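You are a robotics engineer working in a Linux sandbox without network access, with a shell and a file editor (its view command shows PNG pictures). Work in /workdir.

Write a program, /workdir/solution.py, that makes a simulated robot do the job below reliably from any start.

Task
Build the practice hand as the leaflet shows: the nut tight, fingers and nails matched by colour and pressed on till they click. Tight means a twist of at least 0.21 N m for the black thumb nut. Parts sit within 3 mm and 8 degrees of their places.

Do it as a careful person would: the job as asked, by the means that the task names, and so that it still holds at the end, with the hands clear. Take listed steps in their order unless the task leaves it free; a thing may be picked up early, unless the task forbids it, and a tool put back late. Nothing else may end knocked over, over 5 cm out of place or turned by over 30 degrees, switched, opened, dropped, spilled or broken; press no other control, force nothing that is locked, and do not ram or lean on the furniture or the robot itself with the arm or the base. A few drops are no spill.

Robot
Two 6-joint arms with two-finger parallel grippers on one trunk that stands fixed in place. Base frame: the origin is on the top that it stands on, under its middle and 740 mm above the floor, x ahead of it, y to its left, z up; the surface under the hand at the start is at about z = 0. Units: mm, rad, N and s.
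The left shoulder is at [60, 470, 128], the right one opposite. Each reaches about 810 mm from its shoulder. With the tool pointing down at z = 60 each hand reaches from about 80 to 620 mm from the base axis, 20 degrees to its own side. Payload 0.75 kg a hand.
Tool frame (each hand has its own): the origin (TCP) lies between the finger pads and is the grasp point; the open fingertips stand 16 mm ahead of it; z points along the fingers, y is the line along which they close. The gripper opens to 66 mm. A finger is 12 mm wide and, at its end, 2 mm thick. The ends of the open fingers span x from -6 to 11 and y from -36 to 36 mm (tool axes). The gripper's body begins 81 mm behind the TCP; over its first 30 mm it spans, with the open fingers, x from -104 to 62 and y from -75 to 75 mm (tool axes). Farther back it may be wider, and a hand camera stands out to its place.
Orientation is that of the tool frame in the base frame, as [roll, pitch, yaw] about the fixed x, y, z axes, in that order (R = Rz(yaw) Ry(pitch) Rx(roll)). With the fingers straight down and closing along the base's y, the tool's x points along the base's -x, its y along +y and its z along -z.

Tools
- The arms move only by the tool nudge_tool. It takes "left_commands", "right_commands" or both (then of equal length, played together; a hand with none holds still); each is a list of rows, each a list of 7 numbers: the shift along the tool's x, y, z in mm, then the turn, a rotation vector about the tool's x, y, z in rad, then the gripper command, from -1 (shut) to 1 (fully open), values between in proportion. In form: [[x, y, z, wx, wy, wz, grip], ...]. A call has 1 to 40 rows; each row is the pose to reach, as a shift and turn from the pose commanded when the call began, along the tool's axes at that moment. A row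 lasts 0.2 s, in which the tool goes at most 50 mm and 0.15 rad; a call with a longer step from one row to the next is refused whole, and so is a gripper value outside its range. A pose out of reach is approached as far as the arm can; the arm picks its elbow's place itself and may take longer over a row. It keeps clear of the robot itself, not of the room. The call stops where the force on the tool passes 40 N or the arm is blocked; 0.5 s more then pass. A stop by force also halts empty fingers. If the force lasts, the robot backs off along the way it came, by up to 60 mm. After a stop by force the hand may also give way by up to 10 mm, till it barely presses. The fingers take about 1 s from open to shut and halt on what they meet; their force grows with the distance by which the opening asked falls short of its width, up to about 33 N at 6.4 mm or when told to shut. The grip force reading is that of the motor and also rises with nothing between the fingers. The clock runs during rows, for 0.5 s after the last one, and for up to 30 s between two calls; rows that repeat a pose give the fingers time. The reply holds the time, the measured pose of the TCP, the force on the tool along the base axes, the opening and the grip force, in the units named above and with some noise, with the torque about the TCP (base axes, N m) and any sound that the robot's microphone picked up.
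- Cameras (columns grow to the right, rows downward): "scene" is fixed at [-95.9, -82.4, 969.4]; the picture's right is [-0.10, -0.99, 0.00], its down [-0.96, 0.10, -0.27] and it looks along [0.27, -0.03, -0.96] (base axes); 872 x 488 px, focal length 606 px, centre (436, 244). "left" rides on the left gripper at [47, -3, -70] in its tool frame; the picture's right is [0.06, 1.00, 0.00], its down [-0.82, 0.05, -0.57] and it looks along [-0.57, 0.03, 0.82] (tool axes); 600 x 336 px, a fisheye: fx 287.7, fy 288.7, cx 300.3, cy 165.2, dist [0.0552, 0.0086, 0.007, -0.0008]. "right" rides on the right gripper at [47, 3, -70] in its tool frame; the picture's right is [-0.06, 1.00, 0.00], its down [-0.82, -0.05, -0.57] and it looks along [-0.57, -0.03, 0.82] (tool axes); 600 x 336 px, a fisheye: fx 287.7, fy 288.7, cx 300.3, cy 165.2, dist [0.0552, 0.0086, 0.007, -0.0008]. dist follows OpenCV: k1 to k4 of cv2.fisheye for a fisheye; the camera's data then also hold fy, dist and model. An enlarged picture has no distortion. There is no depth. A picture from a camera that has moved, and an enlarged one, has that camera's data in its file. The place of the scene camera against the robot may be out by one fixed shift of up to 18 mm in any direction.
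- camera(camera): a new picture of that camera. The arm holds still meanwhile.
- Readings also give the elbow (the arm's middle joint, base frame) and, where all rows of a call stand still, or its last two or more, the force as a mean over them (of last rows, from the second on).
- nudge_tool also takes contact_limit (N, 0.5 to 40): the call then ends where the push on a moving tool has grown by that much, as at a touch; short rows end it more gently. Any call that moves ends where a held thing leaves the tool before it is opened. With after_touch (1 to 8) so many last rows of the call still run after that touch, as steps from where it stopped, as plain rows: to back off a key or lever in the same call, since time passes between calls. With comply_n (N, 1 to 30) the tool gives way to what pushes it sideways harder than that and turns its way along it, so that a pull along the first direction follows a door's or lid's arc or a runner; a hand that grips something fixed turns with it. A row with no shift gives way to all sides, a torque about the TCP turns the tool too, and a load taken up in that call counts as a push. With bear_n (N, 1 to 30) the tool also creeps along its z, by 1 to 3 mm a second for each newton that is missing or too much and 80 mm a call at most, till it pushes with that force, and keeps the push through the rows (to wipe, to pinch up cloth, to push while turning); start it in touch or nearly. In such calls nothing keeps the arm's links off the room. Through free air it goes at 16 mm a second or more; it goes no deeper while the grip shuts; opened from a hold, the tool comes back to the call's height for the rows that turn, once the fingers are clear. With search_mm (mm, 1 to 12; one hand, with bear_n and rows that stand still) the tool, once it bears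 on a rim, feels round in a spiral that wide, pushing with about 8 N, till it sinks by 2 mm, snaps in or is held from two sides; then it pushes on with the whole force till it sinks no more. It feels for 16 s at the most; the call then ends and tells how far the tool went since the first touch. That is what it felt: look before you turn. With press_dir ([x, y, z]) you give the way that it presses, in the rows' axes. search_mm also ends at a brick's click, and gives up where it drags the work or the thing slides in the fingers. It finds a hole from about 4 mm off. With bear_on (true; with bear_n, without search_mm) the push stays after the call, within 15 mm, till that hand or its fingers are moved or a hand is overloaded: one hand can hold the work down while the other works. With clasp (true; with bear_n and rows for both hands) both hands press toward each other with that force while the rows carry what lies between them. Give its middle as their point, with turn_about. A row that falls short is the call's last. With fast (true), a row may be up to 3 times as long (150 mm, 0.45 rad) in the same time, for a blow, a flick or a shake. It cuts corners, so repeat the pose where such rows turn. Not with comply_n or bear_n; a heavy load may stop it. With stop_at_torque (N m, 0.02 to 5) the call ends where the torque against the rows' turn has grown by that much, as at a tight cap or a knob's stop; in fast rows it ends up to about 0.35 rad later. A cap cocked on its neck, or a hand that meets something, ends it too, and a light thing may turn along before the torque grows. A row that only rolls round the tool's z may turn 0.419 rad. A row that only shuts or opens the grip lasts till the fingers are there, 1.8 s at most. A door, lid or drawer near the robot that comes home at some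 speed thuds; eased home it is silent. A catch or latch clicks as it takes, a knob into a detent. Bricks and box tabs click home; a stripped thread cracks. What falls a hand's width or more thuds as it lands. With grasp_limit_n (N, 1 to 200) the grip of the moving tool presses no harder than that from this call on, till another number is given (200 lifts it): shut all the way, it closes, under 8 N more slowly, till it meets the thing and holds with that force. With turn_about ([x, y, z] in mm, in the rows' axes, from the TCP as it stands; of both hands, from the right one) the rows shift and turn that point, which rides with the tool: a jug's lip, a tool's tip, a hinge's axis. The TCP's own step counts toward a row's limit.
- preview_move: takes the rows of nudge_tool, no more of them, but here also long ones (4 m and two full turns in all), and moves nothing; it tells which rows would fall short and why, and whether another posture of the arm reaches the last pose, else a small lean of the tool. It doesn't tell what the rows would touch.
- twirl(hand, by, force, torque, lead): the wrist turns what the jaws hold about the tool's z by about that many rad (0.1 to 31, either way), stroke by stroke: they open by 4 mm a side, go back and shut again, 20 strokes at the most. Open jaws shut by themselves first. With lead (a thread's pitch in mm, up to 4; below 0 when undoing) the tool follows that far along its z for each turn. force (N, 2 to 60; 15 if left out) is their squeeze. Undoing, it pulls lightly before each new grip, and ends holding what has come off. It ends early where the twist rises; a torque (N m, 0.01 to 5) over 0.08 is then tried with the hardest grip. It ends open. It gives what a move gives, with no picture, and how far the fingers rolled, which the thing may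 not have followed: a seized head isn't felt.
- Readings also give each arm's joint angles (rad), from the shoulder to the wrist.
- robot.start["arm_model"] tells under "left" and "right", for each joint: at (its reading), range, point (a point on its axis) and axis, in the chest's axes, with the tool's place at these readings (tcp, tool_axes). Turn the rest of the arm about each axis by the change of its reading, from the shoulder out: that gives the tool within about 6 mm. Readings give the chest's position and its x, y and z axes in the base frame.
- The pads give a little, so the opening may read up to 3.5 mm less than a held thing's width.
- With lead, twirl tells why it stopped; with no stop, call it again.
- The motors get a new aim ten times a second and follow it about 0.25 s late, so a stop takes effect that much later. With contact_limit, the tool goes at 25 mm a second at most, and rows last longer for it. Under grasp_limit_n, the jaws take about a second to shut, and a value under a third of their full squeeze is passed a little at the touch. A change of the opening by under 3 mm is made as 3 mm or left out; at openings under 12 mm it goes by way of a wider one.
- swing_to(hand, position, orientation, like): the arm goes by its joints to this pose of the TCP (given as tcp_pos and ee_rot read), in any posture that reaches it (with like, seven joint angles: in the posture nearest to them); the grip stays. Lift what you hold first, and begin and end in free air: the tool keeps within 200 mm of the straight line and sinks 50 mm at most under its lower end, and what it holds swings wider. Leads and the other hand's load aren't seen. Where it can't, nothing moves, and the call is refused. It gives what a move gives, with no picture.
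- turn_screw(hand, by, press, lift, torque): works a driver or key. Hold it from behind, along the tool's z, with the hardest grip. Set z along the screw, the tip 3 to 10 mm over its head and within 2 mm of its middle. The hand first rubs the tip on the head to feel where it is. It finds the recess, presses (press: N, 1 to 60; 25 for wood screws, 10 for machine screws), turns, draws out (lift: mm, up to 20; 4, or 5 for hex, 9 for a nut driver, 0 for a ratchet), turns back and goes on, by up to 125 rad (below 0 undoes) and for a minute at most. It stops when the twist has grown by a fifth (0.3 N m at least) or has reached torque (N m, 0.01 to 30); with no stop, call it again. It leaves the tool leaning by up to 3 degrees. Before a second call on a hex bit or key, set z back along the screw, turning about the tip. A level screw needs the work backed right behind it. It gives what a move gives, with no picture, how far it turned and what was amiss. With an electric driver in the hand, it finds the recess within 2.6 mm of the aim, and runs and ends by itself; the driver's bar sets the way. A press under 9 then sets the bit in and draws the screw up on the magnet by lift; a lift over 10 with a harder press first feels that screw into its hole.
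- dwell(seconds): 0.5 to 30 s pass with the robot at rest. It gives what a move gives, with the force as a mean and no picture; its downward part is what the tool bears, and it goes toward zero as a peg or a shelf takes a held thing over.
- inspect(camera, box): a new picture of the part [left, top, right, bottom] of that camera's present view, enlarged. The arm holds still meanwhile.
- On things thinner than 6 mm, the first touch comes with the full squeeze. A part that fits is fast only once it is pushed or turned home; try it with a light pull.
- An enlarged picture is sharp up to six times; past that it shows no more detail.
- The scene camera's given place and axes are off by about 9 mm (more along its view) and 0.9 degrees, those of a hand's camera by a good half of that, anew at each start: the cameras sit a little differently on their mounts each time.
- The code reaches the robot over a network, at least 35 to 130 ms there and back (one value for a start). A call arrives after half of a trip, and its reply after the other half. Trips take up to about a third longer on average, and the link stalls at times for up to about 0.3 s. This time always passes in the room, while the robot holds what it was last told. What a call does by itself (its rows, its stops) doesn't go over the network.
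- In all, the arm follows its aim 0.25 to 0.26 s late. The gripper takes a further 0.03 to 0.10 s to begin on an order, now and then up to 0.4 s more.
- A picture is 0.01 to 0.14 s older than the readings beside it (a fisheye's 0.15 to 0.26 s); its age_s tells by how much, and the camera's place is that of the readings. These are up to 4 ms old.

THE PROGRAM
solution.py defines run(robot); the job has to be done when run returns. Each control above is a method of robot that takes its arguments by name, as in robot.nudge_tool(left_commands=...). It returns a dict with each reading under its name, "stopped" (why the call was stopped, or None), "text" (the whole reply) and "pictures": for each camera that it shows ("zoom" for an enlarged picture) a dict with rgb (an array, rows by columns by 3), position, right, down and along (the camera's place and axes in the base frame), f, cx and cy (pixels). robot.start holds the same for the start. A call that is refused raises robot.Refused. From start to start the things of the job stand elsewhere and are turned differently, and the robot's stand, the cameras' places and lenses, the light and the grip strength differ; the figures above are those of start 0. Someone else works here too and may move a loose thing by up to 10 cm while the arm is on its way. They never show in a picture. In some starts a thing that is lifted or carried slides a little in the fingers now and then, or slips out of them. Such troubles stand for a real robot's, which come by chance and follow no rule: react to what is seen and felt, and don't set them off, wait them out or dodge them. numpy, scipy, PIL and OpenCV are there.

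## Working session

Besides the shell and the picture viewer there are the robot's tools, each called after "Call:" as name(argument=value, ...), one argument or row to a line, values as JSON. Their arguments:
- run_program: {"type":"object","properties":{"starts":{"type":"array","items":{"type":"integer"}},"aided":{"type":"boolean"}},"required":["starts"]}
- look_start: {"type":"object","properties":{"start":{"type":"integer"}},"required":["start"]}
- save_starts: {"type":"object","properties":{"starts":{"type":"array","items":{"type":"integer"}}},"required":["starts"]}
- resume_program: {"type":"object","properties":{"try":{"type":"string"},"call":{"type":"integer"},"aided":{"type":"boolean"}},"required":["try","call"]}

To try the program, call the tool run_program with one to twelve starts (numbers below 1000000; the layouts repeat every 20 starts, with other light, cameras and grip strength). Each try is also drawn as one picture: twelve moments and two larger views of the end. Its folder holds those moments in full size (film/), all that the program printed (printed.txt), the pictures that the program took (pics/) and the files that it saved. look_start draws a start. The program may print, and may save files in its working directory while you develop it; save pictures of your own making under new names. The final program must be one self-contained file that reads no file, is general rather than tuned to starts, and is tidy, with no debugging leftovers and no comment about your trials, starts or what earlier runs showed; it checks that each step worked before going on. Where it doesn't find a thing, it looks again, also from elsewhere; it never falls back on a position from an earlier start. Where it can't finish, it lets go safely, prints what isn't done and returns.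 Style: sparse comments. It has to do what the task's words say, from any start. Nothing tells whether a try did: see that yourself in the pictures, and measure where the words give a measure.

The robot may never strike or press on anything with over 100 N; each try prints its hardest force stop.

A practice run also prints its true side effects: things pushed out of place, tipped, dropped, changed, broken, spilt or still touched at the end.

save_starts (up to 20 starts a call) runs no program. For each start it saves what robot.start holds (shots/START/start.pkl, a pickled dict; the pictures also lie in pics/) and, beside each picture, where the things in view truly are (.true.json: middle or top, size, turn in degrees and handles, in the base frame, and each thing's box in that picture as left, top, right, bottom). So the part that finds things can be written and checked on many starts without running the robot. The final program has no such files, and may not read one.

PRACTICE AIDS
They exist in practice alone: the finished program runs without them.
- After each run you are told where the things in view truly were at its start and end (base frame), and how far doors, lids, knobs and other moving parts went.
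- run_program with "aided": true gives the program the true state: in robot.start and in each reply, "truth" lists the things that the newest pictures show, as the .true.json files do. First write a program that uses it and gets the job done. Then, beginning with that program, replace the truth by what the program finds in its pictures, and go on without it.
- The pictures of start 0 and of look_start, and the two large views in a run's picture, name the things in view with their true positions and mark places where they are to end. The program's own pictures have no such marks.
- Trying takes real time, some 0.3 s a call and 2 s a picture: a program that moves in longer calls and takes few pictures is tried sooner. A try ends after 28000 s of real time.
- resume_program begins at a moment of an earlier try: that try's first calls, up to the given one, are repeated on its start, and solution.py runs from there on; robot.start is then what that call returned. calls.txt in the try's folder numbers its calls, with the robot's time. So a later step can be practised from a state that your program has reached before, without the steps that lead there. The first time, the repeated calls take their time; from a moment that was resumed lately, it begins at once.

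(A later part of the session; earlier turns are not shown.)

```bash
cd /workdir/src; cat job.py
```

```text
# ---------------------------------------------------------------- the job

STATIONS = {"right": ((-90, -70, 170, 50, -15), (-110, -170, 110, 90, 0), (-130, -10, 120, -10, -10),
                      (-20, -50, 125, 100, 0), (-170, -90, 130, 30, 0), (-100, -40, 150, -60, -15)),
            "left": ((-90, 100, 170, -60, -15), (-170, 170, 110, -50, 0), (-30, 170, 120, -120, 0),
                     (-60, 50, 130, 0, 20), (-110, 120, 140, -90, 10), (-120, 70, 150, 0, -15))}
PECKS = np.array([(0, 0), (0, 0), (1, 0), (-1, 0), (0, 1), (0, -1), (0, 0), (2, 0), (-2, 0), (1, 1), (-1, -1), (1, -1), (-1, 1)])
STROKE, TIGHT = 2.9, .21
TABLE = (-20, 440, -450, 420)
JAW_POINTS = [(x + k * dx, y + k * dy, 16 - 10 * k) for x, dx in ((-2.7, -3.6), (2.8, 0), (8.4, 1.7))
              for y, dy in ((0, 1), (1.6, 4.5)) for k in (0, .5, 1, 2, 3)] + [(x, 42, -32) for x in (-23, 26)]
BODY_POINTS = [(x, s * y, z) for s in (-1, 1) for x, y, z in
               ((-40, 75, -81), (30, 75, -81), (-104, 25, -81), (-104, 25, -125), (-70, 25, -81), (66, 22, -58), (70, 22, -100))]


def floor_of(part):
    return NAIL_STAND if part in NAILS else WASHER_RAIL if part is WASHER else BOARD_TOP


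def roll_of(part, T):
    """How far a finger or the washer has rolled over; 0 where it is the right way up."""
    if part is WASHER and tilt_of(T) > 35 * DEG:
        return tilt_of(T)
    return np.arctan2(T[2, 1], T[2, 2]) if part in FINGERS and tilt_of(T) > 55 * DEG else 0


def grips(part, T):
    """Ways to hold a part that lies at T in the plate's frame: the tool's pose in its frame, the turn that it
    gets on its seat, and a cost. At a lean of -25 degrees the camera looks straight down on the fingertips."""
    back, steep, roll = np.pi, -25 * DEG, roll_of(part, T)
    raised = abs(T[2, 3] - WASHER_RAIL) < 4 and T[1, 3] > 105
    if roll and part is WASHER:
        return [(inv(T) @ down(*apply(T, part.middle) - [0, 0, 4], np.arctan2(-T[1, 2], -T[0, 2])), 0, 0)]
    if roll:
        return [(turned(rx(np.sign(roll) * a * DEG - roll), AXIS) @ down(20, 0, AXIS[2], side), 0, -a / 60)
                for a in (-10, 0, 12, 24) for side in (0, back)]
    if part is BLOCK:
        return [(spun(a) @ down(0, 0, 8, back, lean), a, lean - steep) for a in (0, 180) for lean in (steep, 0)]
    if part is PALM:
        return [(down(9, 0, 6, back, lean), 0, lean - steep) for lean in (steep, 0)]
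    if part is WASHER:
        ways = [(down(0, 0, .3, back, steep), 0)] if raised else \
            [(down(x, 0, overhang(a * DEG) - .8, back, a * DEG), -a / 40) for x, a in ((0, -3), (2.5, -10))]
        return [(spun(a) @ grip, -a, cost + raised * abs(a) / 300) for grip, cost in ways for a in range(-180, 180, 30)]
    if part is NUT:
        return [(spun(a) @ down(0, 0, 6.5, 0, steep), b - a, 0) for a in range(15, 360, 30) for b in (120, 150, 180)]
    leans = [(a * DEG, side) for a in (-24, -12, 0, 12, 24) for side in (0, back)]
    if part in FINGERS:
        return [(down(12, 0, 8.5, side, lean), 0, .08 * side + .3 * abs(lean)) for lean, side in leans]
    return [(down(np.interp(lean * np.cos(side), (-.2, 0, .2), (-2, 0, 4)), 0, overhang(lean) - .7, side, lean),
             0, .08 * (back - side) + .8 * abs(lean)) for lean, side in leans]


class Job:
    """at: where the plate and the loose parts are; built: where the fitted parts are on the plate."""

    def __init__(self, robot):
        self.robot = robot
        self.arms = self.left, self.right = Arm(robot, "left"), Arm(robot, "right")
        self.scene_lens = robot.start["pictures"]["scene"]
        self.scene_cam = camera_pose(self.scene_lens)
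        self.at, self.built, self.dropped, self.todo = {}, {PLATE: np.eye(4)}, set(), list(ORDER)
        self.busy = self.left

    def build(self):
        for part in list(self.todo):
            try:
                if part.parent in self.built and self.put_on(part) and (part is not NUT or self.screw_down(self.right)):
                    self.todo.remove(part)
                    self.mend(part)
            except Trouble as trouble:
                print(f"Left out: {trouble}.")
            if part in self.todo and not part.colour:
                return
        if not self.todo:
            self.straighten()

    def get_ready(self):
        for _ in range(4):
            try:
                seen = self.find_plate()
                self.scene_cam = self.at[PLATE] @ inv(seen) @ self.scene_cam
                if all(self.calibrate(arm) for arm in self.arms):
                    view = self.overview()
                    return [self.spot(view, part, TABLE, [floor_of(part), BOARD_TOP]) for part in ORDER]
            except Trouble as trouble:
                print(f"Once more: {trouble}.")
        raise Trouble("the cameras could not make out the jaws and the plate")

    def finish(self):
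        for arm in self.arms * 2:
            try:
                self.put_back(arm)
                arm.jaws_to(max(arm.width, 36))
                self.park(arm)
            except (Trouble, self.robot.Refused) as trouble:
                print(f"While clearing away: {trouble}.")

    # ------------------------------------------------------------ looking

    def scene(self, *areas):
        c, pictures = self.scene_lens, []
        size = np.array(c["rgb"].shape[1::-1])
        for x0, x1, y0, y1 in areas:
            X = apply(inv(self.scene_cam), [[x, y, 15] for x in (x0, x1) for y in (y0, y1)])
            p = np.clip(X[:, :2] / X[:, 2:] * c["f"] + [c["cx"], c["cy"]], 0, size)
            if np.ptp(p, axis=0).min() > 10:
                box = [int(k) for k in (*p.min(0), *p.max(0))]
                pictures.append(Picture(self.robot.inspect(camera="scene", box=box)["pictures"]["zoom"]))
        return View(pictures, self.scene_cam)

    def overview(self):
        self.park(*self.arms)
        return self.scene(*[(x, x + 265, y, y + 470) for x in (-30, 205) for y in (-470, -40)])

    def close_up(self, plate):
        x, y = apply(plate, PLATE.middle)[:2]
        return self.scene((x - 135, x + 135, y - 120, y + 120))

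    def find_plate(self):
        """Sets the plate where the scene camera's rays meet the board; gives its pose as that camera sees it."""
        grid = np.mgrid[130:360:8, -160:130:8, -40:41:4].reshape(3, -1).T
        poses = np.array([flat(x, y, 0, a * DEG) @ shift(84.5) for x, y, a in grid])
        self.park(*self.arms)
        for margin in (0, 40, 80):
            found = search_plate(self.scene((40 - margin, 460, -330 - margin, 290 + margin)), poses)
            if found.share("edge") > .4:
                break
        else:
            raise Trouble("the plate was not found")
        seen = fit(self.close_up(found.T), self.assembly(), found.T, (20, 20, 20, .7, .7, 5), 3,
                   levelled(found.T, PLATE.middle), PLATE.middle).T
        eye, middle = self.scene_cam[:3, 3], apply(seen, PLATE.middle)
        middle = eye + (middle - eye) * (PLATE.middle[2] - eye[2]) / (middle[2] - eye[2])
        self.at[PLATE] = flat(*middle, yaw_of(seen)) @ shift(*-PLATE.middle)
        return seen

    def calibrate(self, arm):
        """Looks at the plate from several sides to learn where the readings truly put the hand."""
        plate, sightings, mount, misfit = self.at[PLATE], [], None, np.inf
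        arm.jaws_to(30)
        for x, y, z, yaw, lean in STATIONS[arm.name]:
            arm.move(plate @ down(x, y, z, yaw * DEG, lean * DEG))
            if mount is None:
                if not calibrate_camera(arm):
                    continue
                mount = arm.mount
            view = arm.look(around(PLATE, plate, 8 if sightings else 45))
            errors = scatter((4, 4, 4, 1, 1, 1), 500) if sightings else scatter((16, 16, 14, 4, 4, 3), 8000)
            found = search_plate(view, view.cam @ errors @ inv(view.cam) @ plate)
            if PLATE.match(found) > GOOD and found.count() > 100:
                sightings.append((arm.q, plate @ inv(found.T) @ view.cam))
                misfit = calibrate_joints(arm, sightings, mount)
            if len(sightings) == 4:
                break
        self.park(arm)
        return len(sightings) > 2 and misfit < 10

    def spot(self, view, part, area, floors, avoid=(), rolled=False):
        """Searches a view for the part, lying at one height after another."""
        kind, best, enough = ROLLED.get(part) if rolled else part, None, GOOD
        others = [disc for p, T in self.places(part, PLATE).items() for disc in footprint(p, T)
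                  if rolled or p in FINGERS and part in FINGERS and p in self.built]
        for k, floor in enumerate(floors if kind else ()):
            if all(abs(floor - other) > 4 for other in floors[:k]):
                found = search(view, kind, area, floor, others + list(avoid))
                if found and kind.match(found) > enough:
                    best, enough = found, kind.match(found)
            if best and (enough > .85 or part not in self.dropped):
                break
        if best:
            self.at[part] = best.T
        return bool(best)

    def look_for(self, arm, part):
        """Looks with the hand's camera where the part is thought to be, from two sides if need be."""
        T, margin, views = self.at[part], 45 if part in self.dropped else 14, []
        (x, y, z), r = apply(T, part.middle), part.size + margin
        area = (x - r, x + r, y - r, y + r)
        floors = [z - part.middle[2], floor_of(part), BOARD_TOP, 0, PLATE_TOP] + [30, 42, 54, 62] * (part in self.dropped)
        over = shift(z=60) @ T @ self.choose_grip(arm, part)[1]
        for stand in (over, over @ shift(-45, 0, -25)):
            self.travel(arm, stand, 110)
            views.append(arm.look(around(part, T, margin)).behind([(self.assembly(), self.at[PLATE])]))
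            if self.spot(views[-1], part, area, floors):
                return True
        for view in views * (part is WASHER):
            found = search_leaning(view, self.at[PLATE] @ part.home)
            if found:
                self.at[part] = found.T
                return True
        return any(self.spot(view, part, area, floors[:5], rolled=True) for view in views)

    def sweep(self, part):
        """Views of the table, from above and then from each hand, with the area and the heights to search."""
        yield self.overview(), TABLE, [floor_of(part), BOARD_TOP]
        for arm in self.arms[::-1] if part.colour else self.arms:
            self.park(self.other(arm))
            for x, y in ((x, y * arm.side) for y in (290, 170, 50) for x in (145, 320)):
                self.travel(arm, down(x, y, 150, -arm.side * np.pi / 2, -25 * DEG), 150)
                view = arm.look(ball((x, y, 10), 120))
                yield view, (x - 115, x + 115, y - 90, y + 90), [floor_of(part), BOARD_TOP, PLATE_TOP, 54]

    def locate(self, part, avoid):
        return any(self.spot(view, part, area, floors, avoid, rolled)
                   for view, area, floors in self.sweep(part) for rolled in (False, True))

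    def sight(self, arm, spot, size=22, extra=None):
        """Measures the assembly round a spot of it, and the part in the jaws; extra is one more (part, place) on it."""
        size += 28 * (arm.load in NAILS)
        for _ in range(3):
            plate = self.at[PLATE]
            near = [(arm.load, arm.tool @ arm.held)] if arm.load else [(extra[0], plate @ extra[1])] if extra else []
            view = arm.look(*[around(p, T, 5) for p, T in near], ball(apply(plate, spot), size), wide=True)
            if arm.load:
                self.in_hand(arm, view, 1)
                view, near = view.behind([(arm.load.features, arm.tool @ arm.held)]), []
            past, feats = view.behind([(p.features, T) for p, T in near]), self.assembly(hand_only=NUT not in self.todo)
            found = refind(past, feats, plate, (2, 2, 1.5, .4, .4, .6), spot)
            if found.share() < .55:
                farther = refind(past, feats, plate, (7, 7, 2, .4, .4, 3), spot, gap=4)
                found = farther if farther.share() > found.share() + .03 else found
            if found.share() > FAIR or found.share() > POOR and found.share("dot", "slot", "peg", "hole") > .7:
                self.at[PLATE] = found.T
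                return view
            stand = shift(z=25) @ inv(plate) @ arm.tool
            self.find_plate()
            self.travel(arm, self.at[PLATE] @ stand, 130)
        raise Trouble("the hand on the plate was not recognised")

    def in_hand(self, arm, view, sigma):
        for s in (sigma, 4):
            found = refind(view, arm.load.features, arm.tool @ arm.held, np.repeat([s, 2 * s], 3), apply(inv(arm.held), TIP))
            if found.share() > GOOD:
                break
        if found.share() < POOR:
            raise Trouble(f"the {arm.load.name} has shifted in the jaws")
        arm.held = inv(arm.tool) @ found.T

    def check_hold(self, arm):
        part = arm.load
        slid = norm(apply(inv(arm.held), TIP) - apply(arm.grasp, TIP))
        if tilt_of(arm.grasp @ arm.held) > (22 if part in NAILS else 13) * DEG or slid > 3 + part.size / 18 + 2 * (part in NAILS):
            raise Trouble(f"the {part.name} has shifted in the jaws")

    def places(self, *apart):
        known = {**self.at, **{p: self.at[PLATE] @ T for p, T in self.built.items()}}
        return {p: T for p, T in known.items() if p not in apart}

    def things(self, *apart):
        return [(p.features, T) for p, T in self.places(*apart).items()]

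    def assembly(self, hand_only=False):
        """The palm can swivel a little on the plate, so fingers and nails are placed by the hand only."""
        return [f.moved(T) for p, T in self.built.items() if p is not PLATE or not hand_only for f in p.features]

    # ------------------------------------------------------------ moving

    def other(self, arm):
        return self.left if arm is self.right else self.right

    def park(self, *arms):
        for arm in arms:
            rest = down(310, 420 * arm.side, 230)
            if norm(arm.tip - apply(rest, TIP)) > 30:
                self.travel(arm, rest, 130)

    def travel(self, arm, T, height):
        """Up, across with the fingertips at least at height, and down to T."""
        a, b = arm.tip, apply(T, TIP)
        if norm((a - b)[:2]) < 15 and norm(logr(arm.tool[:3, :3].T @ T[:3, :3])) < .25:
            return arm.move(T)
        if a[2] < height - 3:
            arm.lift(height - a[2])
        arm.resync()
        arm.move(*[shift(z=height - b[2]) @ T] * int(b[2] < height - 3), T)

    def descend(self, arm, T):
        """Down on T in ever smaller steps, so as not to pass it; stops at a touch."""
        arm.settle(shift(z=5) @ T, within=.7)
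        free = arm.force[2]
        for _ in range(12):
            height = arm.miss(T)[1]
            if height < .7 or arm.force[2] > free + 6 or not arm.creep(max(.7 * height, 1)):
                break
        arm.rest()

    def room(self, arm, T, width, *apart):
< truncated lines 289-413 >
...   def put_on(self, part):
        """Fits a part, taking it up anew where it slips or will not go on; tells whether it is fast."""
        for _ in range(6):
            home = None
            try:
                home = self.home(part, self.fetch(part))
                self.busy.clicked = False
                if part.colour:
                    self.measure_parent(self.busy, part)
                self.insert(self.busy, part, home)
                self.busy.rest()
            except Slip as slip:
                print(f"Once more: {slip}.")
            except Trouble as trouble:
                if part not in self.at:
                    raise
                print(f"Once more: {trouble}.")
                self.put_back(self.busy)
                continue
            arm = self.busy
            T = arm.tool @ arm.held
            over = home is not None and norm((T - self.at[PLATE] @ home)[:2, 3]) < 4
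            self.release(arm, part)
            if over and self.secure(arm, part, home):
                return arm.clicked or not part.colour
            self.dropped.add(part)
            self.at[part] = levelled(T, part.middle) if over else flat(*T[:2, 3], floor_of(part), yaw_of(T))
        raise Trouble(f"the {part.name} could not be fitted")

    def measure_parent(self, arm, part):
        """Measures the peg or slot from beside it, where the held part leaves it in sight."""
        parent = part.parent
        beside = self.at[PLATE] @ self.home(part) @ shift(18, 0, 22) @ inv(arm.held)
        self.travel(arm, beside, 100)
        arm.settle(beside, within=3)
        view = self.sight(arm, self.home(part)[:3, 3])
        found = refind(view.behind(self.things(parent, part)), parent.features, self.at[PLATE] @ self.built[parent],
                       (.7, .7, .3, .3, .3, .5), part.home[:3, 3])
        if found.share() > FAIR:
            self.built[parent] = inv(self.at[PLATE]) @ found.T

    def insert(self, arm, part, home):
        """Lines the part up and lowers it; where it catches, it is lifted and tried a little aside."""
        mouth = home[:3, 3] if part.colour else np.array([0, 0, STUD_TOP])
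        nose_up = turned(ry(-2 * DEG * (part in NAILS)), (0, 0, -part.rise))
        height, aside = part.rise, 4 * (part in FINGERS) * (self.at[PLATE] @ home)[:2, 0]  # away from the palm's edge
        for peck in PECKS * (.45 if part.colour else .8):
            for clear in (3.5, None) if part.colour else (10, 3.5, None):
                self.check_hold(arm)
                seat = self.at[PLATE] @ home @ shift(*peck) @ nose_up @ inv(arm.held)
                point = apply(arm.held, (0, 0, -part.rise) if part in NAILS else apply(inv(home), (*mouth[:2], home[2, 3])))
                if arm.margin(shift(z=height) @ seat) < -.02:
                    raise Trouble(f"the {part.name} is held askew")
                if clear == 10:
                    self.travel(arm, shift(z=height + clear) @ seat, 112)
                elif clear:
                    arm.settle(shift(*aside / 2, height + clear) @ seat, point, 1, aside)
                if clear:
                    self.sight(arm, mouth)
            if part.colour:
                if self.plug(arm, seat, point, home, aside):
                    return
            else:
                arm.settle(shift(z=height + 3.5) @ seat, point, .45)
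                left = self.lower(arm, seat, point, 4 if part is WASHER else 2)
                if left < 2.2:
                    return
                height = min(arm.miss(seat, point)[1], part.rise)
        raise Trouble(f"the {part.name} would not go on")

    def lower(self, arm, seat, point, until):
        """Down the stud with a light push, wriggling where it catches; gives how far it stays over until."""
        stalls, last, trim, rise = 0, np.inf, np.zeros(2), arm.load.rise
        while True:
            miss = apply(arm.tool, point) - apply(seat, point)
            stalls = stalls + 1 if miss[2] > last - 1.5 else 0
            if miss[2] < until + 2.2 * bool(stalls) or stalls > 4 * (miss[2] < rise - 3) or arm.adrift:
                return miss[2] - until
            trim, last = np.clip(trim - .5 * miss[:2], -3, 3), miss[2]
            T = shift(*trim, miss[2] - (7 if miss[2] > rise - 3 else 14 if stalls else 10)) @ seat
            wriggle = [turned(rz(1.5 * DEG * d[0]), apply(T, point)) @ shift(*d) @ T
                       for d in ring(0, 0, 0, min(stalls, 3), 6, stalls)] if stalls > 1 else []
            arm.sink(T, *wriggle, T)

    def plug(self, arm, seat, point, home, aside):
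        """Sets a finger or nail down gently until it stands true, and works it in; tells whether it is well in."""
        rise, trim = arm.load.rise, np.zeros(2)
        for _ in range(6):
            arm.settle(shift(*trim, rise + 2.8) @ seat, point, .5, aside)
            arm.creep(arm.miss(seat, point)[1] - rise + 2)
            miss = apply(arm.tool, point) - apply(seat, point)
            if norm(miss[:2]) < .6 or miss[2] < rise - 1.8:
                break
            trim = np.clip(trim - .4 * miss[:2], -1, 1)
        for enough in (3, 1.2):
            for force in (5, 8, 11, 14, 17, 20, 23):
                height = arm.miss(seat, point)[1]
                if height < enough or force > 12 and height > rise - .6 or arm.clicked or not arm.push(force, .024):
                    break
            arm.rest()
            if arm.clicked:
                return True
            self.sight(arm, home[:3, 3])
            x, y, z = (inv(self.at[PLATE] @ home) @ arm.tool @ arm.held)[:3, 3]
            if arm.clicked or z < rise - (1.4 if np.hypot(x, y) < .6 and force > 20 else 2.2):
                return True
            if z > rise - .8 or np.hypot(x, y) > 1.5:
                break
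        return False

    def secure(self, arm, part, home):
        """Presses a finger or nail until it clicks, and tells whether the part sits in its place."""
        for force, back in ((28, .8), (31, 2), (31, -.5), (34, 1)):
            if not part.colour or arm.clicked:
                break
            self.mend(part)
            off = self.offset(arm, part, home @ shift(z=2))
            if off is None or norm(off[:2]) > 3:
                return False
            if part in FINGERS and abs(off[5]) > 1.5 * DEG:
                self.release(self.pinch(part, home), part)
            arm.clicked = self.press(part, home @ shift(-back * (part in NAILS)), force)
        for _ in range(2):
            off = self.offset(arm, part, home)
            if part.colour or off is not None and norm(off[:2]) < 2.5 and off[2] < 2.8 and norm(off[3:5]) < 6 * DEG:
                self.built[part] = home if off is None else home @ flat(*off[:2], 0, off[5])
                return True
            arm.lift(20)
        return False

    def mend(self, near):
        """After a pop, presses the fitted fingers and nails, the likeliest first, until one clicks anew."""
        fitted = sorted((p for p in ORDER if p.colour and p not in self.todo),
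                        key=lambda p: (p is not near.parent, norm((self.built[p] - self.home(near))[:2, 3])))
        for part in fitted + fitted[:1]:
            if self.left.clicks + self.right.clicks >= len(fitted):
                return
            if part in FINGERS:
                self.release(self.pinch(part, self.built[part]), part)
            self.press(part, self.built[part] @ shift(-1. * (part in NAILS)), 33)
        self.todo += fitted[:len(fitted) - self.left.clicks - self.right.clicks]

    def offset(self, arm, part, place):
        """How the part lies against a place on the plate, or None where it is not seen there."""
        if norm(arm.tip - apply(self.at[PLATE] @ place, part.middle)) > 150:
            self.park(self.other(arm))
            self.travel(arm, self.at[PLATE] @ place @ shift(z=28) @ inv(arm.held), 110)
        view = self.sight(arm, apply(place, part.middle), 70, (part, place))
        T = self.at[PLATE] @ place
        found = refind(view.behind(self.things(part)), part.features, T, (1, 1, 2, 2, 2, 2), part.middle)
        return untwist(inv(T) @ found.T) if found.share() > FAIR else None

    def hover(self, part, place, ways):
        """Brings the open hand that suits best over one of these tool poses on a part; gives the arm and that pose."""
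        def worth(way):
            arm, T = way[0], self.at[PLATE] @ way[1]
            reach = min(arm.margin(T), arm.margin(shift(z=35) @ T)) / .12
            room = self.room(arm, shift(z=14) @ T, part.leeway, part)
            return min(reach, room) + .1 * (arm is self.right) - .01 * abs(arm.solve(T)[5] - arm.q[5])
        arm, T = max(((arm, place @ way) for arm in self.arms for way in ways), key=worth)
        self.park(self.other(arm))
        arm.jaws_to(part.leeway, 200)
        self.travel(arm, self.at[PLATE] @ shift(z=20) @ T, 100)
        self.sight(arm, place[:3, 3], 40, (part, place))
        return arm, self.at[PLATE] @ T

    def press(self, part, place, force):
        """Pushes on the part over its peg with the upright, shut jaws set across it; tells whether it clicked."""
        top = PAD_END + (14.5 if part in FINGERS else 6)
        arm, T = self.hover(part, place, [down(0, 0, top, a) for a in (-np.pi / 2, np.pi / 2)])
        arm.clicked = False
        arm.jaws_to(0)
        arm.settle(shift(z=7) @ T, within=.7)
        arm.creep(arm.miss(T)[1])
        for push in np.linspace(7, force, 8):
            if arm.clicked or arm.miss(T)[1] < -4 or not arm.push(push, .015):
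                break
        arm.rest()
        arm.lift(32)
        arm.jaws_to(part.leeway)
        return arm.clicked

    def pinch(self, part, place):
        """Shuts the jaws on the palm or a finger, which squares one that has not clicked yet; gives the arm."""
        arm, T = self.hover(part, place, [down(11 * (part in FINGERS), 0, 9, side) for side in (0, np.pi)])
        self.descend(arm, T)
        arm.jaws_to(0)
        arm.rest()
        return arm

    def straighten(self):
        """The palm has play on its pins: twists it until the nails lie as near to their places as they can."""
        for _ in range(4):
            self.park(*self.arms)
            skew, worst = self.measure_hand()
            if worst < 2 or abs(skew) < .3 * DEG:
                return
            arm, way = self.pinch(PALM, self.built[PALM]), np.sign(skew)
            for _ in range(24):
                arm.play([arm.aim + [0, 0, 0, 0, 0, .008 * way]] * 3)
                if abs(arm.torque[2]) > 1.7 or self.measure_hand()[0] * way < .25 * DEG:
                    break
            arm.rest()
            self.release(arm, PALM)

    def measure_hand(self):
        """The angle by which the nails as a whole are turned about the stud, and the most that one is off its place."""
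        view, marks = self.close_up(self.at[PLATE]), []
        plate = refind(view.behind(self.things(PLATE)), PLATE.features, self.at[PLATE], (3, 3, 2, .2, .2, 2), PLATE.middle).T
        for finger, nail in zip(FINGERS, NAILS):
            place, middle = PALM.home @ finger.home, apply(nail.home, nail.middle)
            feats = finger.features + [f.moved(nail.home) for f in nail.features]
            found = refind(view, feats, plate @ place, (1.5, 2.5, .3, .2, .2, 3))
            if found.share() > FAIR:
                self.built[finger] = inv(plate) @ found.T
                self.built[nail] = self.built[finger] @ nail.home
                marks.append((apply(inv(place) @ self.built[finger], middle)[1], norm(apply(place, middle)[:2])))
        aside, levers = np.transpose(marks or [(0, 1)])
        skew = min(np.linspace(-3, 3, 121) * DEG, key=lambda a: np.abs(aside - a * levers).max())
        self.built[PALM] = PALM.home @ pose(rz(skew))
        return skew, np.abs(aside).max()

    # ------------------------------------------------------------ the nut

    def screw_down(self, arm):
        """Runs the nut down its thread stroke by stroke; tells whether it came tight."""
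        self.park(self.left)
        arm.jaws_to(NUT.opening, 200)
        self.travel(arm, self.at[PLATE] @ NUT.home @ down(0, 0, 30, 200 * DEG), 120)
        self.sight(arm, (0, 0, STUD_TOP), 70)
        friction, twists, stops = [], [], 0
        for _ in range(18):
            self.grip_nut(arm, -TIP[0] - .5)
            if arm.roll(STROKE, .1, PITCH * (STROKE - arm.q[5]) / 2 / np.pi, stop_at_torque=.12):
                friction.append(arm.torque[2])
                continue
            self.grip_nut(arm, -.7)
            stops += 1
            if self.built[NUT][2, 3] < NUT_SEAT + 2.5 or stops > 2:
                twists.append(self.tighten(arm, np.clip(np.median(friction or [.1]), .03, .2)))
                if max(twists) > TIGHT + .07 or len(twists) > 2 and max(twists) > TIGHT + .02:
                    break
        self.release(arm, NUT)
        return max(twists, default=0) > TIGHT

    def grip_nut(self, arm, offset):
        """Takes the nut across two flats with the wrist wound back."""
        for _ in range(4):
            arm.jaws_to(NUT.opening)
            arm.resync()
            arm.roll(-STROKE, .4)
            nut = self.at[PLATE] @ self.built[NUT]
            found = refind(arm.look(around(NUT, nut, 5)), NUT.features, nut, (2, 2, 1.5, .5, .5, 12), NUT.middle)
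            if found.share() < FAIR:
                arm.lift(max(STUD_TOP + 20 - arm.tip[2], 3))
                self.sight(arm, (0, 0, STUD_TOP), 70)
                continue
            nut = levelled(found.T, NUT.middle)
            self.at[PLATE] = shift(*(nut - self.at[PLATE])[:2, 3]) @ self.at[PLATE]
            self.built[NUT] = inv(self.at[PLATE]) @ nut
            turns = [arm.solve(nut @ spun(a) @ down(offset, 0, 7.5)) for a in range(15, 360, 30)]
            T = arm.pose_at(min(turns, key=lambda q: abs(q[5] + STROKE - .17)))
            side, height = arm.miss(T)
            if side > .9 or abs(height) > 2:
                arm.settle(T, within=.6)
                arm.rest()
            else:
                arm.roll(arm.solve(T)[5], .1)
            arm.jaws_to(0)
            if abs(arm.width - NUT.width) < 3.5:
                return
        raise Trouble("the thumb nut could not be gripped on its stud")

    def tighten(self, arm, friction):
        """Twists on in small steps; gives the most that it held, less the wrist's own friction."""
        twists = [0.]
        while len(twists) < 26 and np.mean(twists[-2:]) < TIGHT + .13:
            arm.play([arm.aim + [0, 0, 0, 0, 0, .025]] * 3)
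            twists.append(arm.torque[2] - friction)
        arm.roll(arm.q[5], .1)
        return np.convolve(twists, [.5, .5]).max()


def run(robot):
    job = Job(robot)
    try:
        job.get_ready()
        job.build()
    except Exception as trouble:
        print(f"Stopped: {trouble}.")
    job.finish()
    print(f"Not done: {', '.join(part.name for part in job.todo)}." if job.todo else "The practice hand is built.")
```

```bash
cd /workdir/src; cat arm.py
```

```text
# ---------------------------------------------------------------- the arms

DOWN = pose(np.diag([-1., 1, -1]))
TIP, PAD_END, PAD_HALF = np.array([2.8, 0, 16]), 2.4, 5.5
UPPER, FORE, HAND, CROOK = np.hypot(60, 300), 300, 200, np.arctan2(60, 300)
LOW = np.array([-3.0, -1.75, .45, -1.5, .15, -3.0])
HIGH = np.array([3.0, 1.19, 3.05, 1.5, 2.17, 3.0])
PLAY, STIFFNESS = np.array([5, 30, 15, 6, 12, 8]) / 1000, np.repeat([290e3, 36e3], 3)
SAG = np.array([[-8, -42, -20, -12, -12, -10], [12, -4, 8, 14, 14, 14]]) / 1000


class Trouble(Exception):
    pass


class Slip(Trouble):
    pass


def forward(q):
    """The tool's pose from the shoulder."""
    return (pose(rz(q[0]) @ ry(q[1])) @ pose(ry(q[2]), (60, 0, 300)) @ shift(z=FORE)
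            @ pose(rz(q[3]) @ ry(q[4]) @ rz(q[5])) @ shift(z=HAND))


def inverse(T):
    x, y, z = T[:3, 3] - HAND * T[:3, 2]
    bend = np.arccos(np.clip((x * x + y * y + z * z - UPPER ** 2 - FORE ** 2) / (2 * UPPER * FORE), -1, 1))
    waist, elbow = np.arctan2(y, x), bend + CROOK
    shoulder = np.arctan2(np.hypot(x, y), z) - np.arctan2(FORE * np.sin(bend), UPPER + FORE * np.cos(bend)) - CROOK
    M = (rz(waist) @ ry(shoulder + elbow)).T @ T[:3, :3]
    return np.array([waist, shoulder, elbow, np.arctan2(M[1, 2], M[0, 2]), np.arccos(np.clip(M[2, 2], -1, 1)),
                     np.arctan2(M[2, 1], -M[2, 0])])


def down(x, y, z, yaw=0., lean=0.):
    """Tool pose with the fingertips at x, y, z; at yaw 0 the camera is on the -x side, and lean lowers it."""
    return flat(x, y, z, yaw) @ pose(ry(-lean)) @ DOWN @ shift(*-TIP)


def overhang(lean):
    """How far the pads' lowest corner lies below the fingertips."""
    return PAD_END * np.cos(lean) + PAD_HALF * abs(np.sin(lean))


class Arm:
    """q: motor angles as read; aim: as commanded. base, offset and mount turn them into true poses.
    slack: the least and most that aim leads q by. bias: how the tool's readings differ from the pictures' data.
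    load is the part in the jaws, held its pose in the tool's frame, and grasp the tool's pose on it as planned.
    clicks: the clicks heard, less the pops."""

    def __init__(self, robot, name):
        self.robot, self.name, self.side = robot, name, 1 if name == "left" else -1
        self.shoulder = shift(60, 470 * self.side, 128)
        self.lens = robot.start["pictures"][name]
        self.given_mount = pose(ry(-35.08 * DEG) @ rz(np.pi / 2), (47, -2.7 * self.side, -70))
        self.given_mount[:3, :3] = rz(-3.425 * DEG * self.side) @ self.given_mount[:3, :3]
        self.base, self.offset, self.mount = self.shoulder, np.zeros(6), self.given_mount
        self.slack = np.array([[-2.5, -34, -15, -3, -4, -4], [2.5, -4, 0, 3, 8, 4]]) / 1000
        self.clicked, self.clicks, self.load, self.held, self.grasp = False, 0, None, None, None
        self.bias, self.gaps = np.zeros(6), []
        self.take(robot.start)
        self.aim, self.goal, self.lead, self.adrift = self.q, self.q, np.zeros(6), True
        self.grip, self.squeeze = 1., 200

    def take(self, reply):
        self.read = pose(Rot.from_euler("xyz", reply[self.name + "_ee_rot"]).as_matrix(), reply[self.name + "_tcp_pos"])
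        self.q = inverse(inv(self.shoulder) @ shift(*self.bias[:3]) @ self.read @ shift(*self.bias[3:]))
        self.width, self.stopped = reply[self.name + "_width"], reply.get("stopped")
        self.force = np.array(reply.get(self.name + "_mean force", reply[self.name + "_force"]))
        self.torque = np.array(reply[self.name + "_torque"])
        return self.listen(reply)

    def listen(self, reply):
        for sound in re.findall(r"\b(snap|click|pop)", " ".join(re.findall(r"heard:.*", reply["text"]))):
            self.clicks += -1 if sound == "pop" else 1
            self.clicked |= sound != "pop"
        return reply

    def pose_at(self, q):
        return self.base @ forward(q + self.offset)

    @property
    def tool(self):
        return self.pose_at(self.q)

    @property
    def tip(self):
        return apply(self.tool, TIP)

    def solve(self, T):
        """The motor angles for T, or for the nearest pose where T is too far away."""
        T = inv(self.base) @ T
        wrist = apply(T, (0, 0, -HAND))
        reach = norm(apply(forward(LOW + self.offset), (0, 0, -HAND)))
        q = inverse(shift(*wrist * min(reach / norm(wrist) - 1, 0)) @ T) - self.offset
        q[5] = wrap(q[5])
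        if min(abs(q[5]), abs(self.q[5])) > 2.93:
            q[5] = self.q[5] + wrap(q[5] - self.q[5])
        return np.clip(q, LOW - .01, HIGH + .01)

    def margin(self, T, roll=0.):
        """How far (rad) the joints stay from their limits at this pose, if the roll may be that far off."""
        q = inverse(inv(self.base) @ T) - self.offset
        q[5] = max(abs(wrap(q[5])) - roll, 0)
        return min(np.minimum(q - LOW, HIGH - q).min(), q[2] + self.offset[2] - LOW[2])

    def rows(self, path):
        back, turn, rows = inv(forward(self.aim)), np.zeros(3), []
        for q in path:
            step = untwist(back @ forward(q))
            turn = min((step[3:] - k * 2 * np.pi * unit(step[3:]) for k in (0, 1)), key=lambda v: norm(v - turn))
            rows.append(np.r_[step[:3], turn, self.grip].tolist())
        return {self.name + "_commands": rows}

    def fits(self, T):
        """Whether the arm stays clear of the robot's own body at and round T."""
        path = [*np.linspace(self.aim, self.solve(shift(z=90) @ T), 9), *(self.solve(shift(*d) @ T) for d in ring(0, 0, -3, 6, 4))]
        return "body" not in self.robot.preview_move(**self.rows(path))["text"]

    def send(self, path, **options):
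        """One call through these motor angles; tells whether it went all the way."""
        reply = self.take(self.robot.nudge_tool(**self.rows(path), **options))
        self.aim, short = np.array(path[-1]), bool(self.stopped) or "out of reach" in reply["text"]
        if short:
            self.aim, self.adrift = self.q + self.slack.mean(0), True
        if self.load and (self.width < self.load.width - 6 or "left the tool" in (self.stopped or "")):
            part, self.load = self.load, None
            raise Slip(f"the {part.name} slipped out")
        return not short

    def resync(self):
        """After a stop the commanded pose is unknown; a swing to where the tool is, elbow bent, sets it anew."""
        if self.adrift:
            aim = self.solve(self.pose_at(self.q + self.slack.mean(0)))
            T = self.shoulder @ forward(aim)
            like = np.insert(aim * ([-1, 1, 1, -1, 1, -1] if self.side > 0 else 1), 2, 0)
            try:
                self.take(self.robot.swing_to(hand=self.name, position=T[:3, 3].tolist(), like=like.tolist(),
                                              orientation=Rot.from_matrix(T[:3, :3]).as_euler("xyz").tolist()))
                self.aim, self.adrift = aim, False
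            except self.robot.Refused:
                pass

    def line(self, start, T, speed):
        """Motor angles, a row each, that take the fingertips straight to T; the roll stays within its range."""
        A, goal = self.pose_at(start), self.solve(T)
        a, b = apply(A, TIP), apply(T, TIP)
        n = int(1.5 * max(norm(b - a) / speed, np.abs(goal - start).max() / .09, norm(logr(A[:3, :3].T @ T[:3, :3])) / .11)) + 1
        path = []
        for s in np.arange(1, n) / n:
            s = s * s * (3 - 2 * s)
            z = unit(A[:3, 2] * (1 - s) + T[:3, 2] * s)
            x = unit(np.cross([0, 1, .01], z))
            q = self.solve(pose(np.c_[x, np.cross(z, x), z], a * (1 - s) + b * s - TIP[2] * z))
            path.append(np.r_[q[:5], start[5] * (1 - s) + goal[5] * s])
        return path + [goal]

    def play(self, path):
        rows, last = [], self.aim
        for q in path:
            step = untwist(inv(forward(last)) @ forward(q))
            n = int(max(norm(step[:3]) / 40, norm(step[3:]) / .13, np.abs(q - last).max() / .13)) + 1
            rows += [last + (q - last) * k / n for k in range(1, n + 1)]
            last = q
        return all(self.send(rows[k:k + 40]) for k in range(0, len(rows), 40))

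    def move(self, *poses, speed=36., free=True):
        """Through the poses; each joint's command runs ahead by its friction, which moves in free air measure."""
        path = [self.q]
        for T in poses:
            path += self.line(path[-1], T, speed)
        path = np.array(path)
        lag, aims = np.clip(self.aim - self.q, *self.slack), []
        for step, q in zip(np.diff(path, axis=0), path[1:]):
            lag = np.clip(lag + 2 * step, *self.slack)
            aims.append(q + lag)
        if self.play(aims + aims[-1:] * 2) and free and not self.adrift:
            late = path[-1] - path[max(len(path) - 5, 0)]
            self.learn(np.where(np.abs(late) > .02, np.sign(late), 0))
        elif self.stopped:
            raise Trouble(f"the {self.name} hand was held up on its way")

    def learn(self, way):
        surprise = np.clip(self.aim - self.q - np.where(way > 0, self.slack[1], self.slack[0]), -PLAY, PLAY) * np.abs(way)
        self.slack = self.slack + surprise * np.where([way < 0, way > 0], .5, .3)
        width = np.clip(self.slack[1] - self.slack[0], .6 * PLAY, 1.6 * PLAY)
        self.slack = np.where(way > 0, [self.slack[1] - width, self.slack[1]], [self.slack[0], self.slack[0] + width])
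        self.slack += np.clip(self.slack.mean(0), *SAG) - self.slack.mean(0)

    def miss(self, T, point=TIP):
        """How far a point of the tool is beside its place at T, and how far above it."""
        e = apply(self.tool, point) - apply(T, point)
        return norm(e[:2]), e[2]

    def settle(self, T, point=TIP, within=1., aside=(0, 0)):
        """The joints move in jerks, so the tool comes down on T, from aside, again and again until it stands well."""
        if self.adrift:
            self.lift(15)
            self.resync()
        goal = self.goal = self.solve(T)
        up, back = (self.solve(shift(*d, 12) @ T) - goal for d in ((0, 0), aside))
        still = np.abs(up) < [.006, 0, 0, .006, 0, .006]
        way = np.where(np.where(still, back, up) < 0, 1, -1)
        back = -way * (np.maximum(-way * back, 0) + .003)
        for k in range(12):
            near, far = np.where(way > 0, self.slack[::-1], self.slack)
            path = [goal + back + lag for lag in (far, far, (near + far) / 2)]
            self.lead = near
            if not self.play(path + [goal + near + back * s for s in (1, .8, .6, .4, .2, 0, 0)]) or self.force[2] > 24:
                return False
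            self.learn(way)
            self.lead = np.where(still, self.q - goal + self.slack.mean(0), near)
            side, height = self.miss(T, point)
            if side < within * (1 + k / 8) and abs(height) < 2.5 and norm(logr(T[:3, :3].T @ self.tool[:3, :3])) < .7 * DEG:
                return True
        return False

    def sink(self, *poses, speed=2.5):
        """Goes on from where it settled, with the same lead in each joint."""
        path = [self.goal]
        for T in poses:
            change = self.solve(T) - path[-1]
            n = int(max(norm(apply(T, TIP) - apply(self.pose_at(path[-1]), TIP)) / speed, np.abs(change).max() / .03)) + 1
            path += [path[-1] + change * k / n for k in range(1, n + 1)]
        self.goal = path[-1]
        return self.play([q + self.lead for q in path[1:] + path[-1:]])

    def creep(self, depth):
        return self.sink(shift(z=-depth) @ self.pose_at(self.goal), speed=1.5)

    def push(self, force, wobble=0.):
        """Bears straight down on what it touches: each joint's command leads by what that force bends it.
        With wobble, the wrist circles by so many rad meanwhile."""
        lever = np.array([apply(self.pose_at(self.q + d), TIP)[2] - self.tip[2] for d in np.eye(6) * 1e-4]) * 1e4
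        T = self.pose_at(self.goal)
        self.goal = self.solve(shift(z=self.tip[2] - apply(T, TIP)[2]) @ T)
        aim = self.goal + self.lead - force * lever / STIFFNESS
        circle = [aim + np.r_[0, 0, 0, d] for d in ring(0, 0, 0, wobble, 8)] if wobble else []
        return self.play([(self.aim + aim) / 2, *circle, aim, aim])

    def lift(self, height, speed=36.):
        self.move(shift(z=height) @ self.tool, speed=speed, free=False)

    def rest(self):
        """Takes the lead out of the command, so that friction holds every joint where it is."""
        self.play([self.q + self.slack.mean(0)] * 2)

    def roll(self, angle, step, drop=0., **options):
        """Turns the wrist to a joint angle, going drop mm down on the way."""
        goal = self.solve(shift(z=-drop) @ self.pose_at(self.aim)) if drop else self.aim
        path = np.linspace(self.aim, np.r_[goal[:5], angle], int(abs(angle - self.aim[5]) / step) + 2)[1:]
        return all(self.send(path[k:k + 40], **options) for k in range(0, len(path), 40))

    def jaws_to(self, width, squeeze=None):
        self.grip = float(np.clip(width / 33 - 1, -1, 1))
        options = {} if squeeze in (None, self.squeeze) else {"grasp_limit_n": squeeze}
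        self.squeeze = squeeze or self.squeeze
        self.send([self.aim] * 3, **options)

    def look(self, *regions, wide=False):
        """An enlarged picture for each set of points; q follows what the picture's own reading says."""
        time.sleep(.35)  # a picture is older than its readings, so the arm has to be at rest
        boxes = [fisheye_box(self.lens, apply(inv(self.tool @ self.mount), P)) for P in regions] + [[0, 0, 600, 336]] * wide
        shots = [self.listen(self.robot.inspect(camera=self.name, box=box))["pictures"]["zoom"] for box in boxes]
        T = camera_pose(shots[0]) @ inv(self.given_mount)
        self.q = inverse(inv(self.shoulder) @ T)
        self.gaps.append((np.c_[np.eye(3), T[:3, :3]], (T - self.read)[:3, 3]))
        A, gaps = map(np.concatenate, zip(*self.gaps))
        self.bias = least_squares(lambda x: np.r_[A @ x - gaps, .2 * x], self.bias, loss="soft_l1", f_scale=.2).x
        return View([Picture(p) for p in shots], self.tool @ self.mount, [(jaws(self.width, None), self.tool)])
```

```bash
cd /workdir/src; sed -n 285,418p job.py
```

```text
                break
        arm.rest()

    def room(self, arm, T, width, *apart):
        """Clearance of the gripper at T: 1 is ample, 0 is touching."""
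        tips = [(x, s * (width / 2 + y), z) for s in (-1, 1) for x, y, z in JAW_POINTS]
        P = apply(T, np.vstack([tips, BODY_POINTS]))
        back = arm.shoulder @ inv(arm.base)
        x, y, z = apply(back, P).T
        foot = max(395, *(apply(back @ U, p.hull)[:, 0].max() + 16 for p, U in self.places().items()))
        leaflet, pole, bases = (foot + .66 * z - x) / 1.2, np.hypot(x, y), np.hypot(x - 60, np.abs(y) - 470)
        gap = np.min([leaflet, pole - np.where(z < 30, 55, 35), bases - np.where(z < 35, 125, 90)], axis=0)
        gap[len(tips):] = np.minimum(gap[len(tips):], P[len(tips):, 2] - BOARD_TOP)
        for feats, U in self.things(*apart):
            local = apply(inv(U), P)
            for f in feats:
                if f.solid:
                    gap = np.minimum(gap, (local @ f.planes[:, :3].T + f.planes[:, 3]).max(1))
        return min(gap[:len(tips)].min() / 4, gap[len(tips):].min() / 20, 1)

    # ------------------------------------------------------------ picking up

    def choose_grip(self, arm, part):
        """The way to hold the part with the most reach and room at both ends, as (worth, grip, turn on the seat)."""
        def worth(grip, turn, cost):
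            T, goal = self.at[part] @ grip, self.at[PLATE] @ self.home(part, turn) @ grip
            good = min(arm.margin(T, .22) / .12, arm.margin(shift(z=60) @ T, .22) / .12, self.room(arm, T, part.opening, part))
            if not roll_of(part, self.at[part]):
                good = min(good, arm.margin(goal) / .12, arm.margin(shift(z=max(35, part.rise + 15)) @ goal) / .12,
                           self.room(arm, goal, part.opening, *self.at) + .5)
            return good - cost - .3 * tilt_of(T @ DOWN) - .005 * abs(arm.solve(T)[5] - arm.q[5])
        ways = [(worth(*way), *way[:2]) for way in grips(part, inv(self.at[PLATE]) @ self.at[part])]
        ways.sort(key=lambda way: -way[0])
        return next((way for way in ways[:12] if way[0] < -1 or arm.fits(self.at[part] @ way[1])), ways[0])

    def fetch(self, part):
        """Finds the part and takes it up with the arm that suits; gives the turn that it is to get on its seat."""
        empty, misses = [], 0
        for _ in range(12):
            if part not in self.at and not self.locate(part, empty):
                if not empty:
                    raise Trouble(f"the {part.name} was not found")
                empty = []
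                continue
            usual = self.right if part.colour else self.left
            arm = self.busy = max(self.arms, key=lambda arm: self.choose_grip(arm, part)[0] + .5 * (arm is usual))
            self.park(self.other(arm))
            arm.jaws_to(part.opening, 15 if part is WASHER else 200)
            if misses > 2 or not self.look_for(arm, part):
                empty.append((apply(self.at.pop(part), part.middle), 6))
                misses = 0
                continue
            worth, grip, turn = self.choose_grip(arm, part)
            if worth < -1.5 or not self.pick(arm, part, grip):
                misses += 1
            elif roll_of(part, self.at[part]):
                self.roll_over(arm, part)
            else:
                self.in_hand(arm, arm.look(around(part, arm.tool @ arm.held, 4)), 1.5)
                self.check_hold(arm)
                return turn
        raise Trouble(f"the {part.name} could not be picked up")

    def pick(self, arm, part, grip):
        kind = ROLLED[part] if roll_of(part, self.at[part]) else part
        self.travel(arm, shift(z=16) @ self.at[part] @ grip, self.at[part][2, 3] + 60)
        view = arm.look(around(part, self.at[part], 3)).behind([(self.assembly(), self.at[PLATE])])
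        found = refind(view, kind.features, self.at[part], (1.5, 1.5, 1.5, .4, .4, 1.5), part.middle, kind.match)
        if kind.match(found) < (GOOD if kind is part else POOR):
            return False
        self.at[part] = found.T
        self.descend(arm, arm.pose_at(arm.solve(found.T @ grip)))
        arm.jaws_to(0)
        if not -4.5 < arm.width - kind.width < 2.5:
            self.release(arm, part, part.opening)
            return False
        arm.load, arm.grasp = part, grip
        arm.held = twist(untwist(inv(arm.tool) @ found.T @ grip) * [1, 0, 1, 0, 1, 0]) @ inv(grip)
        arm.lift(25, 10)
        return True

    def roll_over(self, arm, part):
        """Sets a part that lay on its side or back down with the tool tilted, so that it drops a quarter turn on."""
        def worth(place):
            T = place @ tilted
            free = min(norm((U[:3, 3] - apply(place, part.middle))[:2]) - p.size for p, U in self.places(part).items())
            return min(arm.margin(T) / .2, arm.margin(shift(z=90) @ T) / .2, self.room(arm, T, part.opening, part), free / 50)
        way, tilted = 0, down(0, 0, 8, 0, -25 * DEG)
        if part in FINGERS:
            way = -np.sign(roll_of(part, self.at[part]))
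            tilted = shift(z=1.5) @ turned(rx(way * 46 * DEG), AXIS) @ down(20, 0, AXIS[2], np.pi * (arm.grasp[0, 0] > 0))
        place = max((self.at[PLATE] @ flat(x, s * y, BOARD_TOP, a * DEG) @ shift(*-part.middle[:2]) for x in range(-160, 30, 30)
                     for y in (150, 180, 210, 240) for s in (-1, 1) for a in range(0, 360, 45)), key=worth)
        self.travel(arm, shift(z=16) @ place @ tilted, 130)
        self.descend(arm, place @ tilted)
        arm.load, self.at[part] = None, place
        self.dropped.add(part)
        arm.jaws_to(arm.width + 6)
        arm.move(*(place @ shift(0, -way * y, z) @ tilted for y, z in ((12, 4), (20, 50))), speed=6, free=False)

    def put_back(self, arm):
        """Sets the held part down where it lay, as level as the room there allows."""
        part = arm.load
        if not part:
            return
        for share in (1, .7, .4, 0):
            T = self.at[part] @ arm.grasp @ twist(share * untwist(inv(arm.held @ arm.grasp)))
            T = shift(z=apply(self.at[part], part.hull)[:, 2].min() - apply(T @ arm.held, part.hull)[:, 2].min()) @ T
            if arm.margin(T) > 0 and self.room(arm, T, part.width, part) > .3:
                break
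        try:
            self.travel(arm, shift(z=16) @ T, 112)
            self.descend(arm, T)
        except Trouble as trouble:
            print(f"On the way back: {trouble}.")
        self.dropped.add(part)
        self.release(arm, part)

    def release(self, arm, part, opening=None):
        arm.load = None
        arm.jaws_to(opening or part.leeway)
        arm.lift(28 if part.colour else max(35, STUD_TOP + 20 - arm.tip[2]))

    # ------------------------------------------------------------ putting on

    def home(self, part, turn=0):
        return self.built[part.parent] @ part.home @ spun(turn)

    def put_on(self, part):
        """Fits a part, taking it up anew where it slips or will not go on; tells whether it is fast."""
        for _ in range(6):
            home = None
            try:
                home = self.home(part, self.fetch(part))
```

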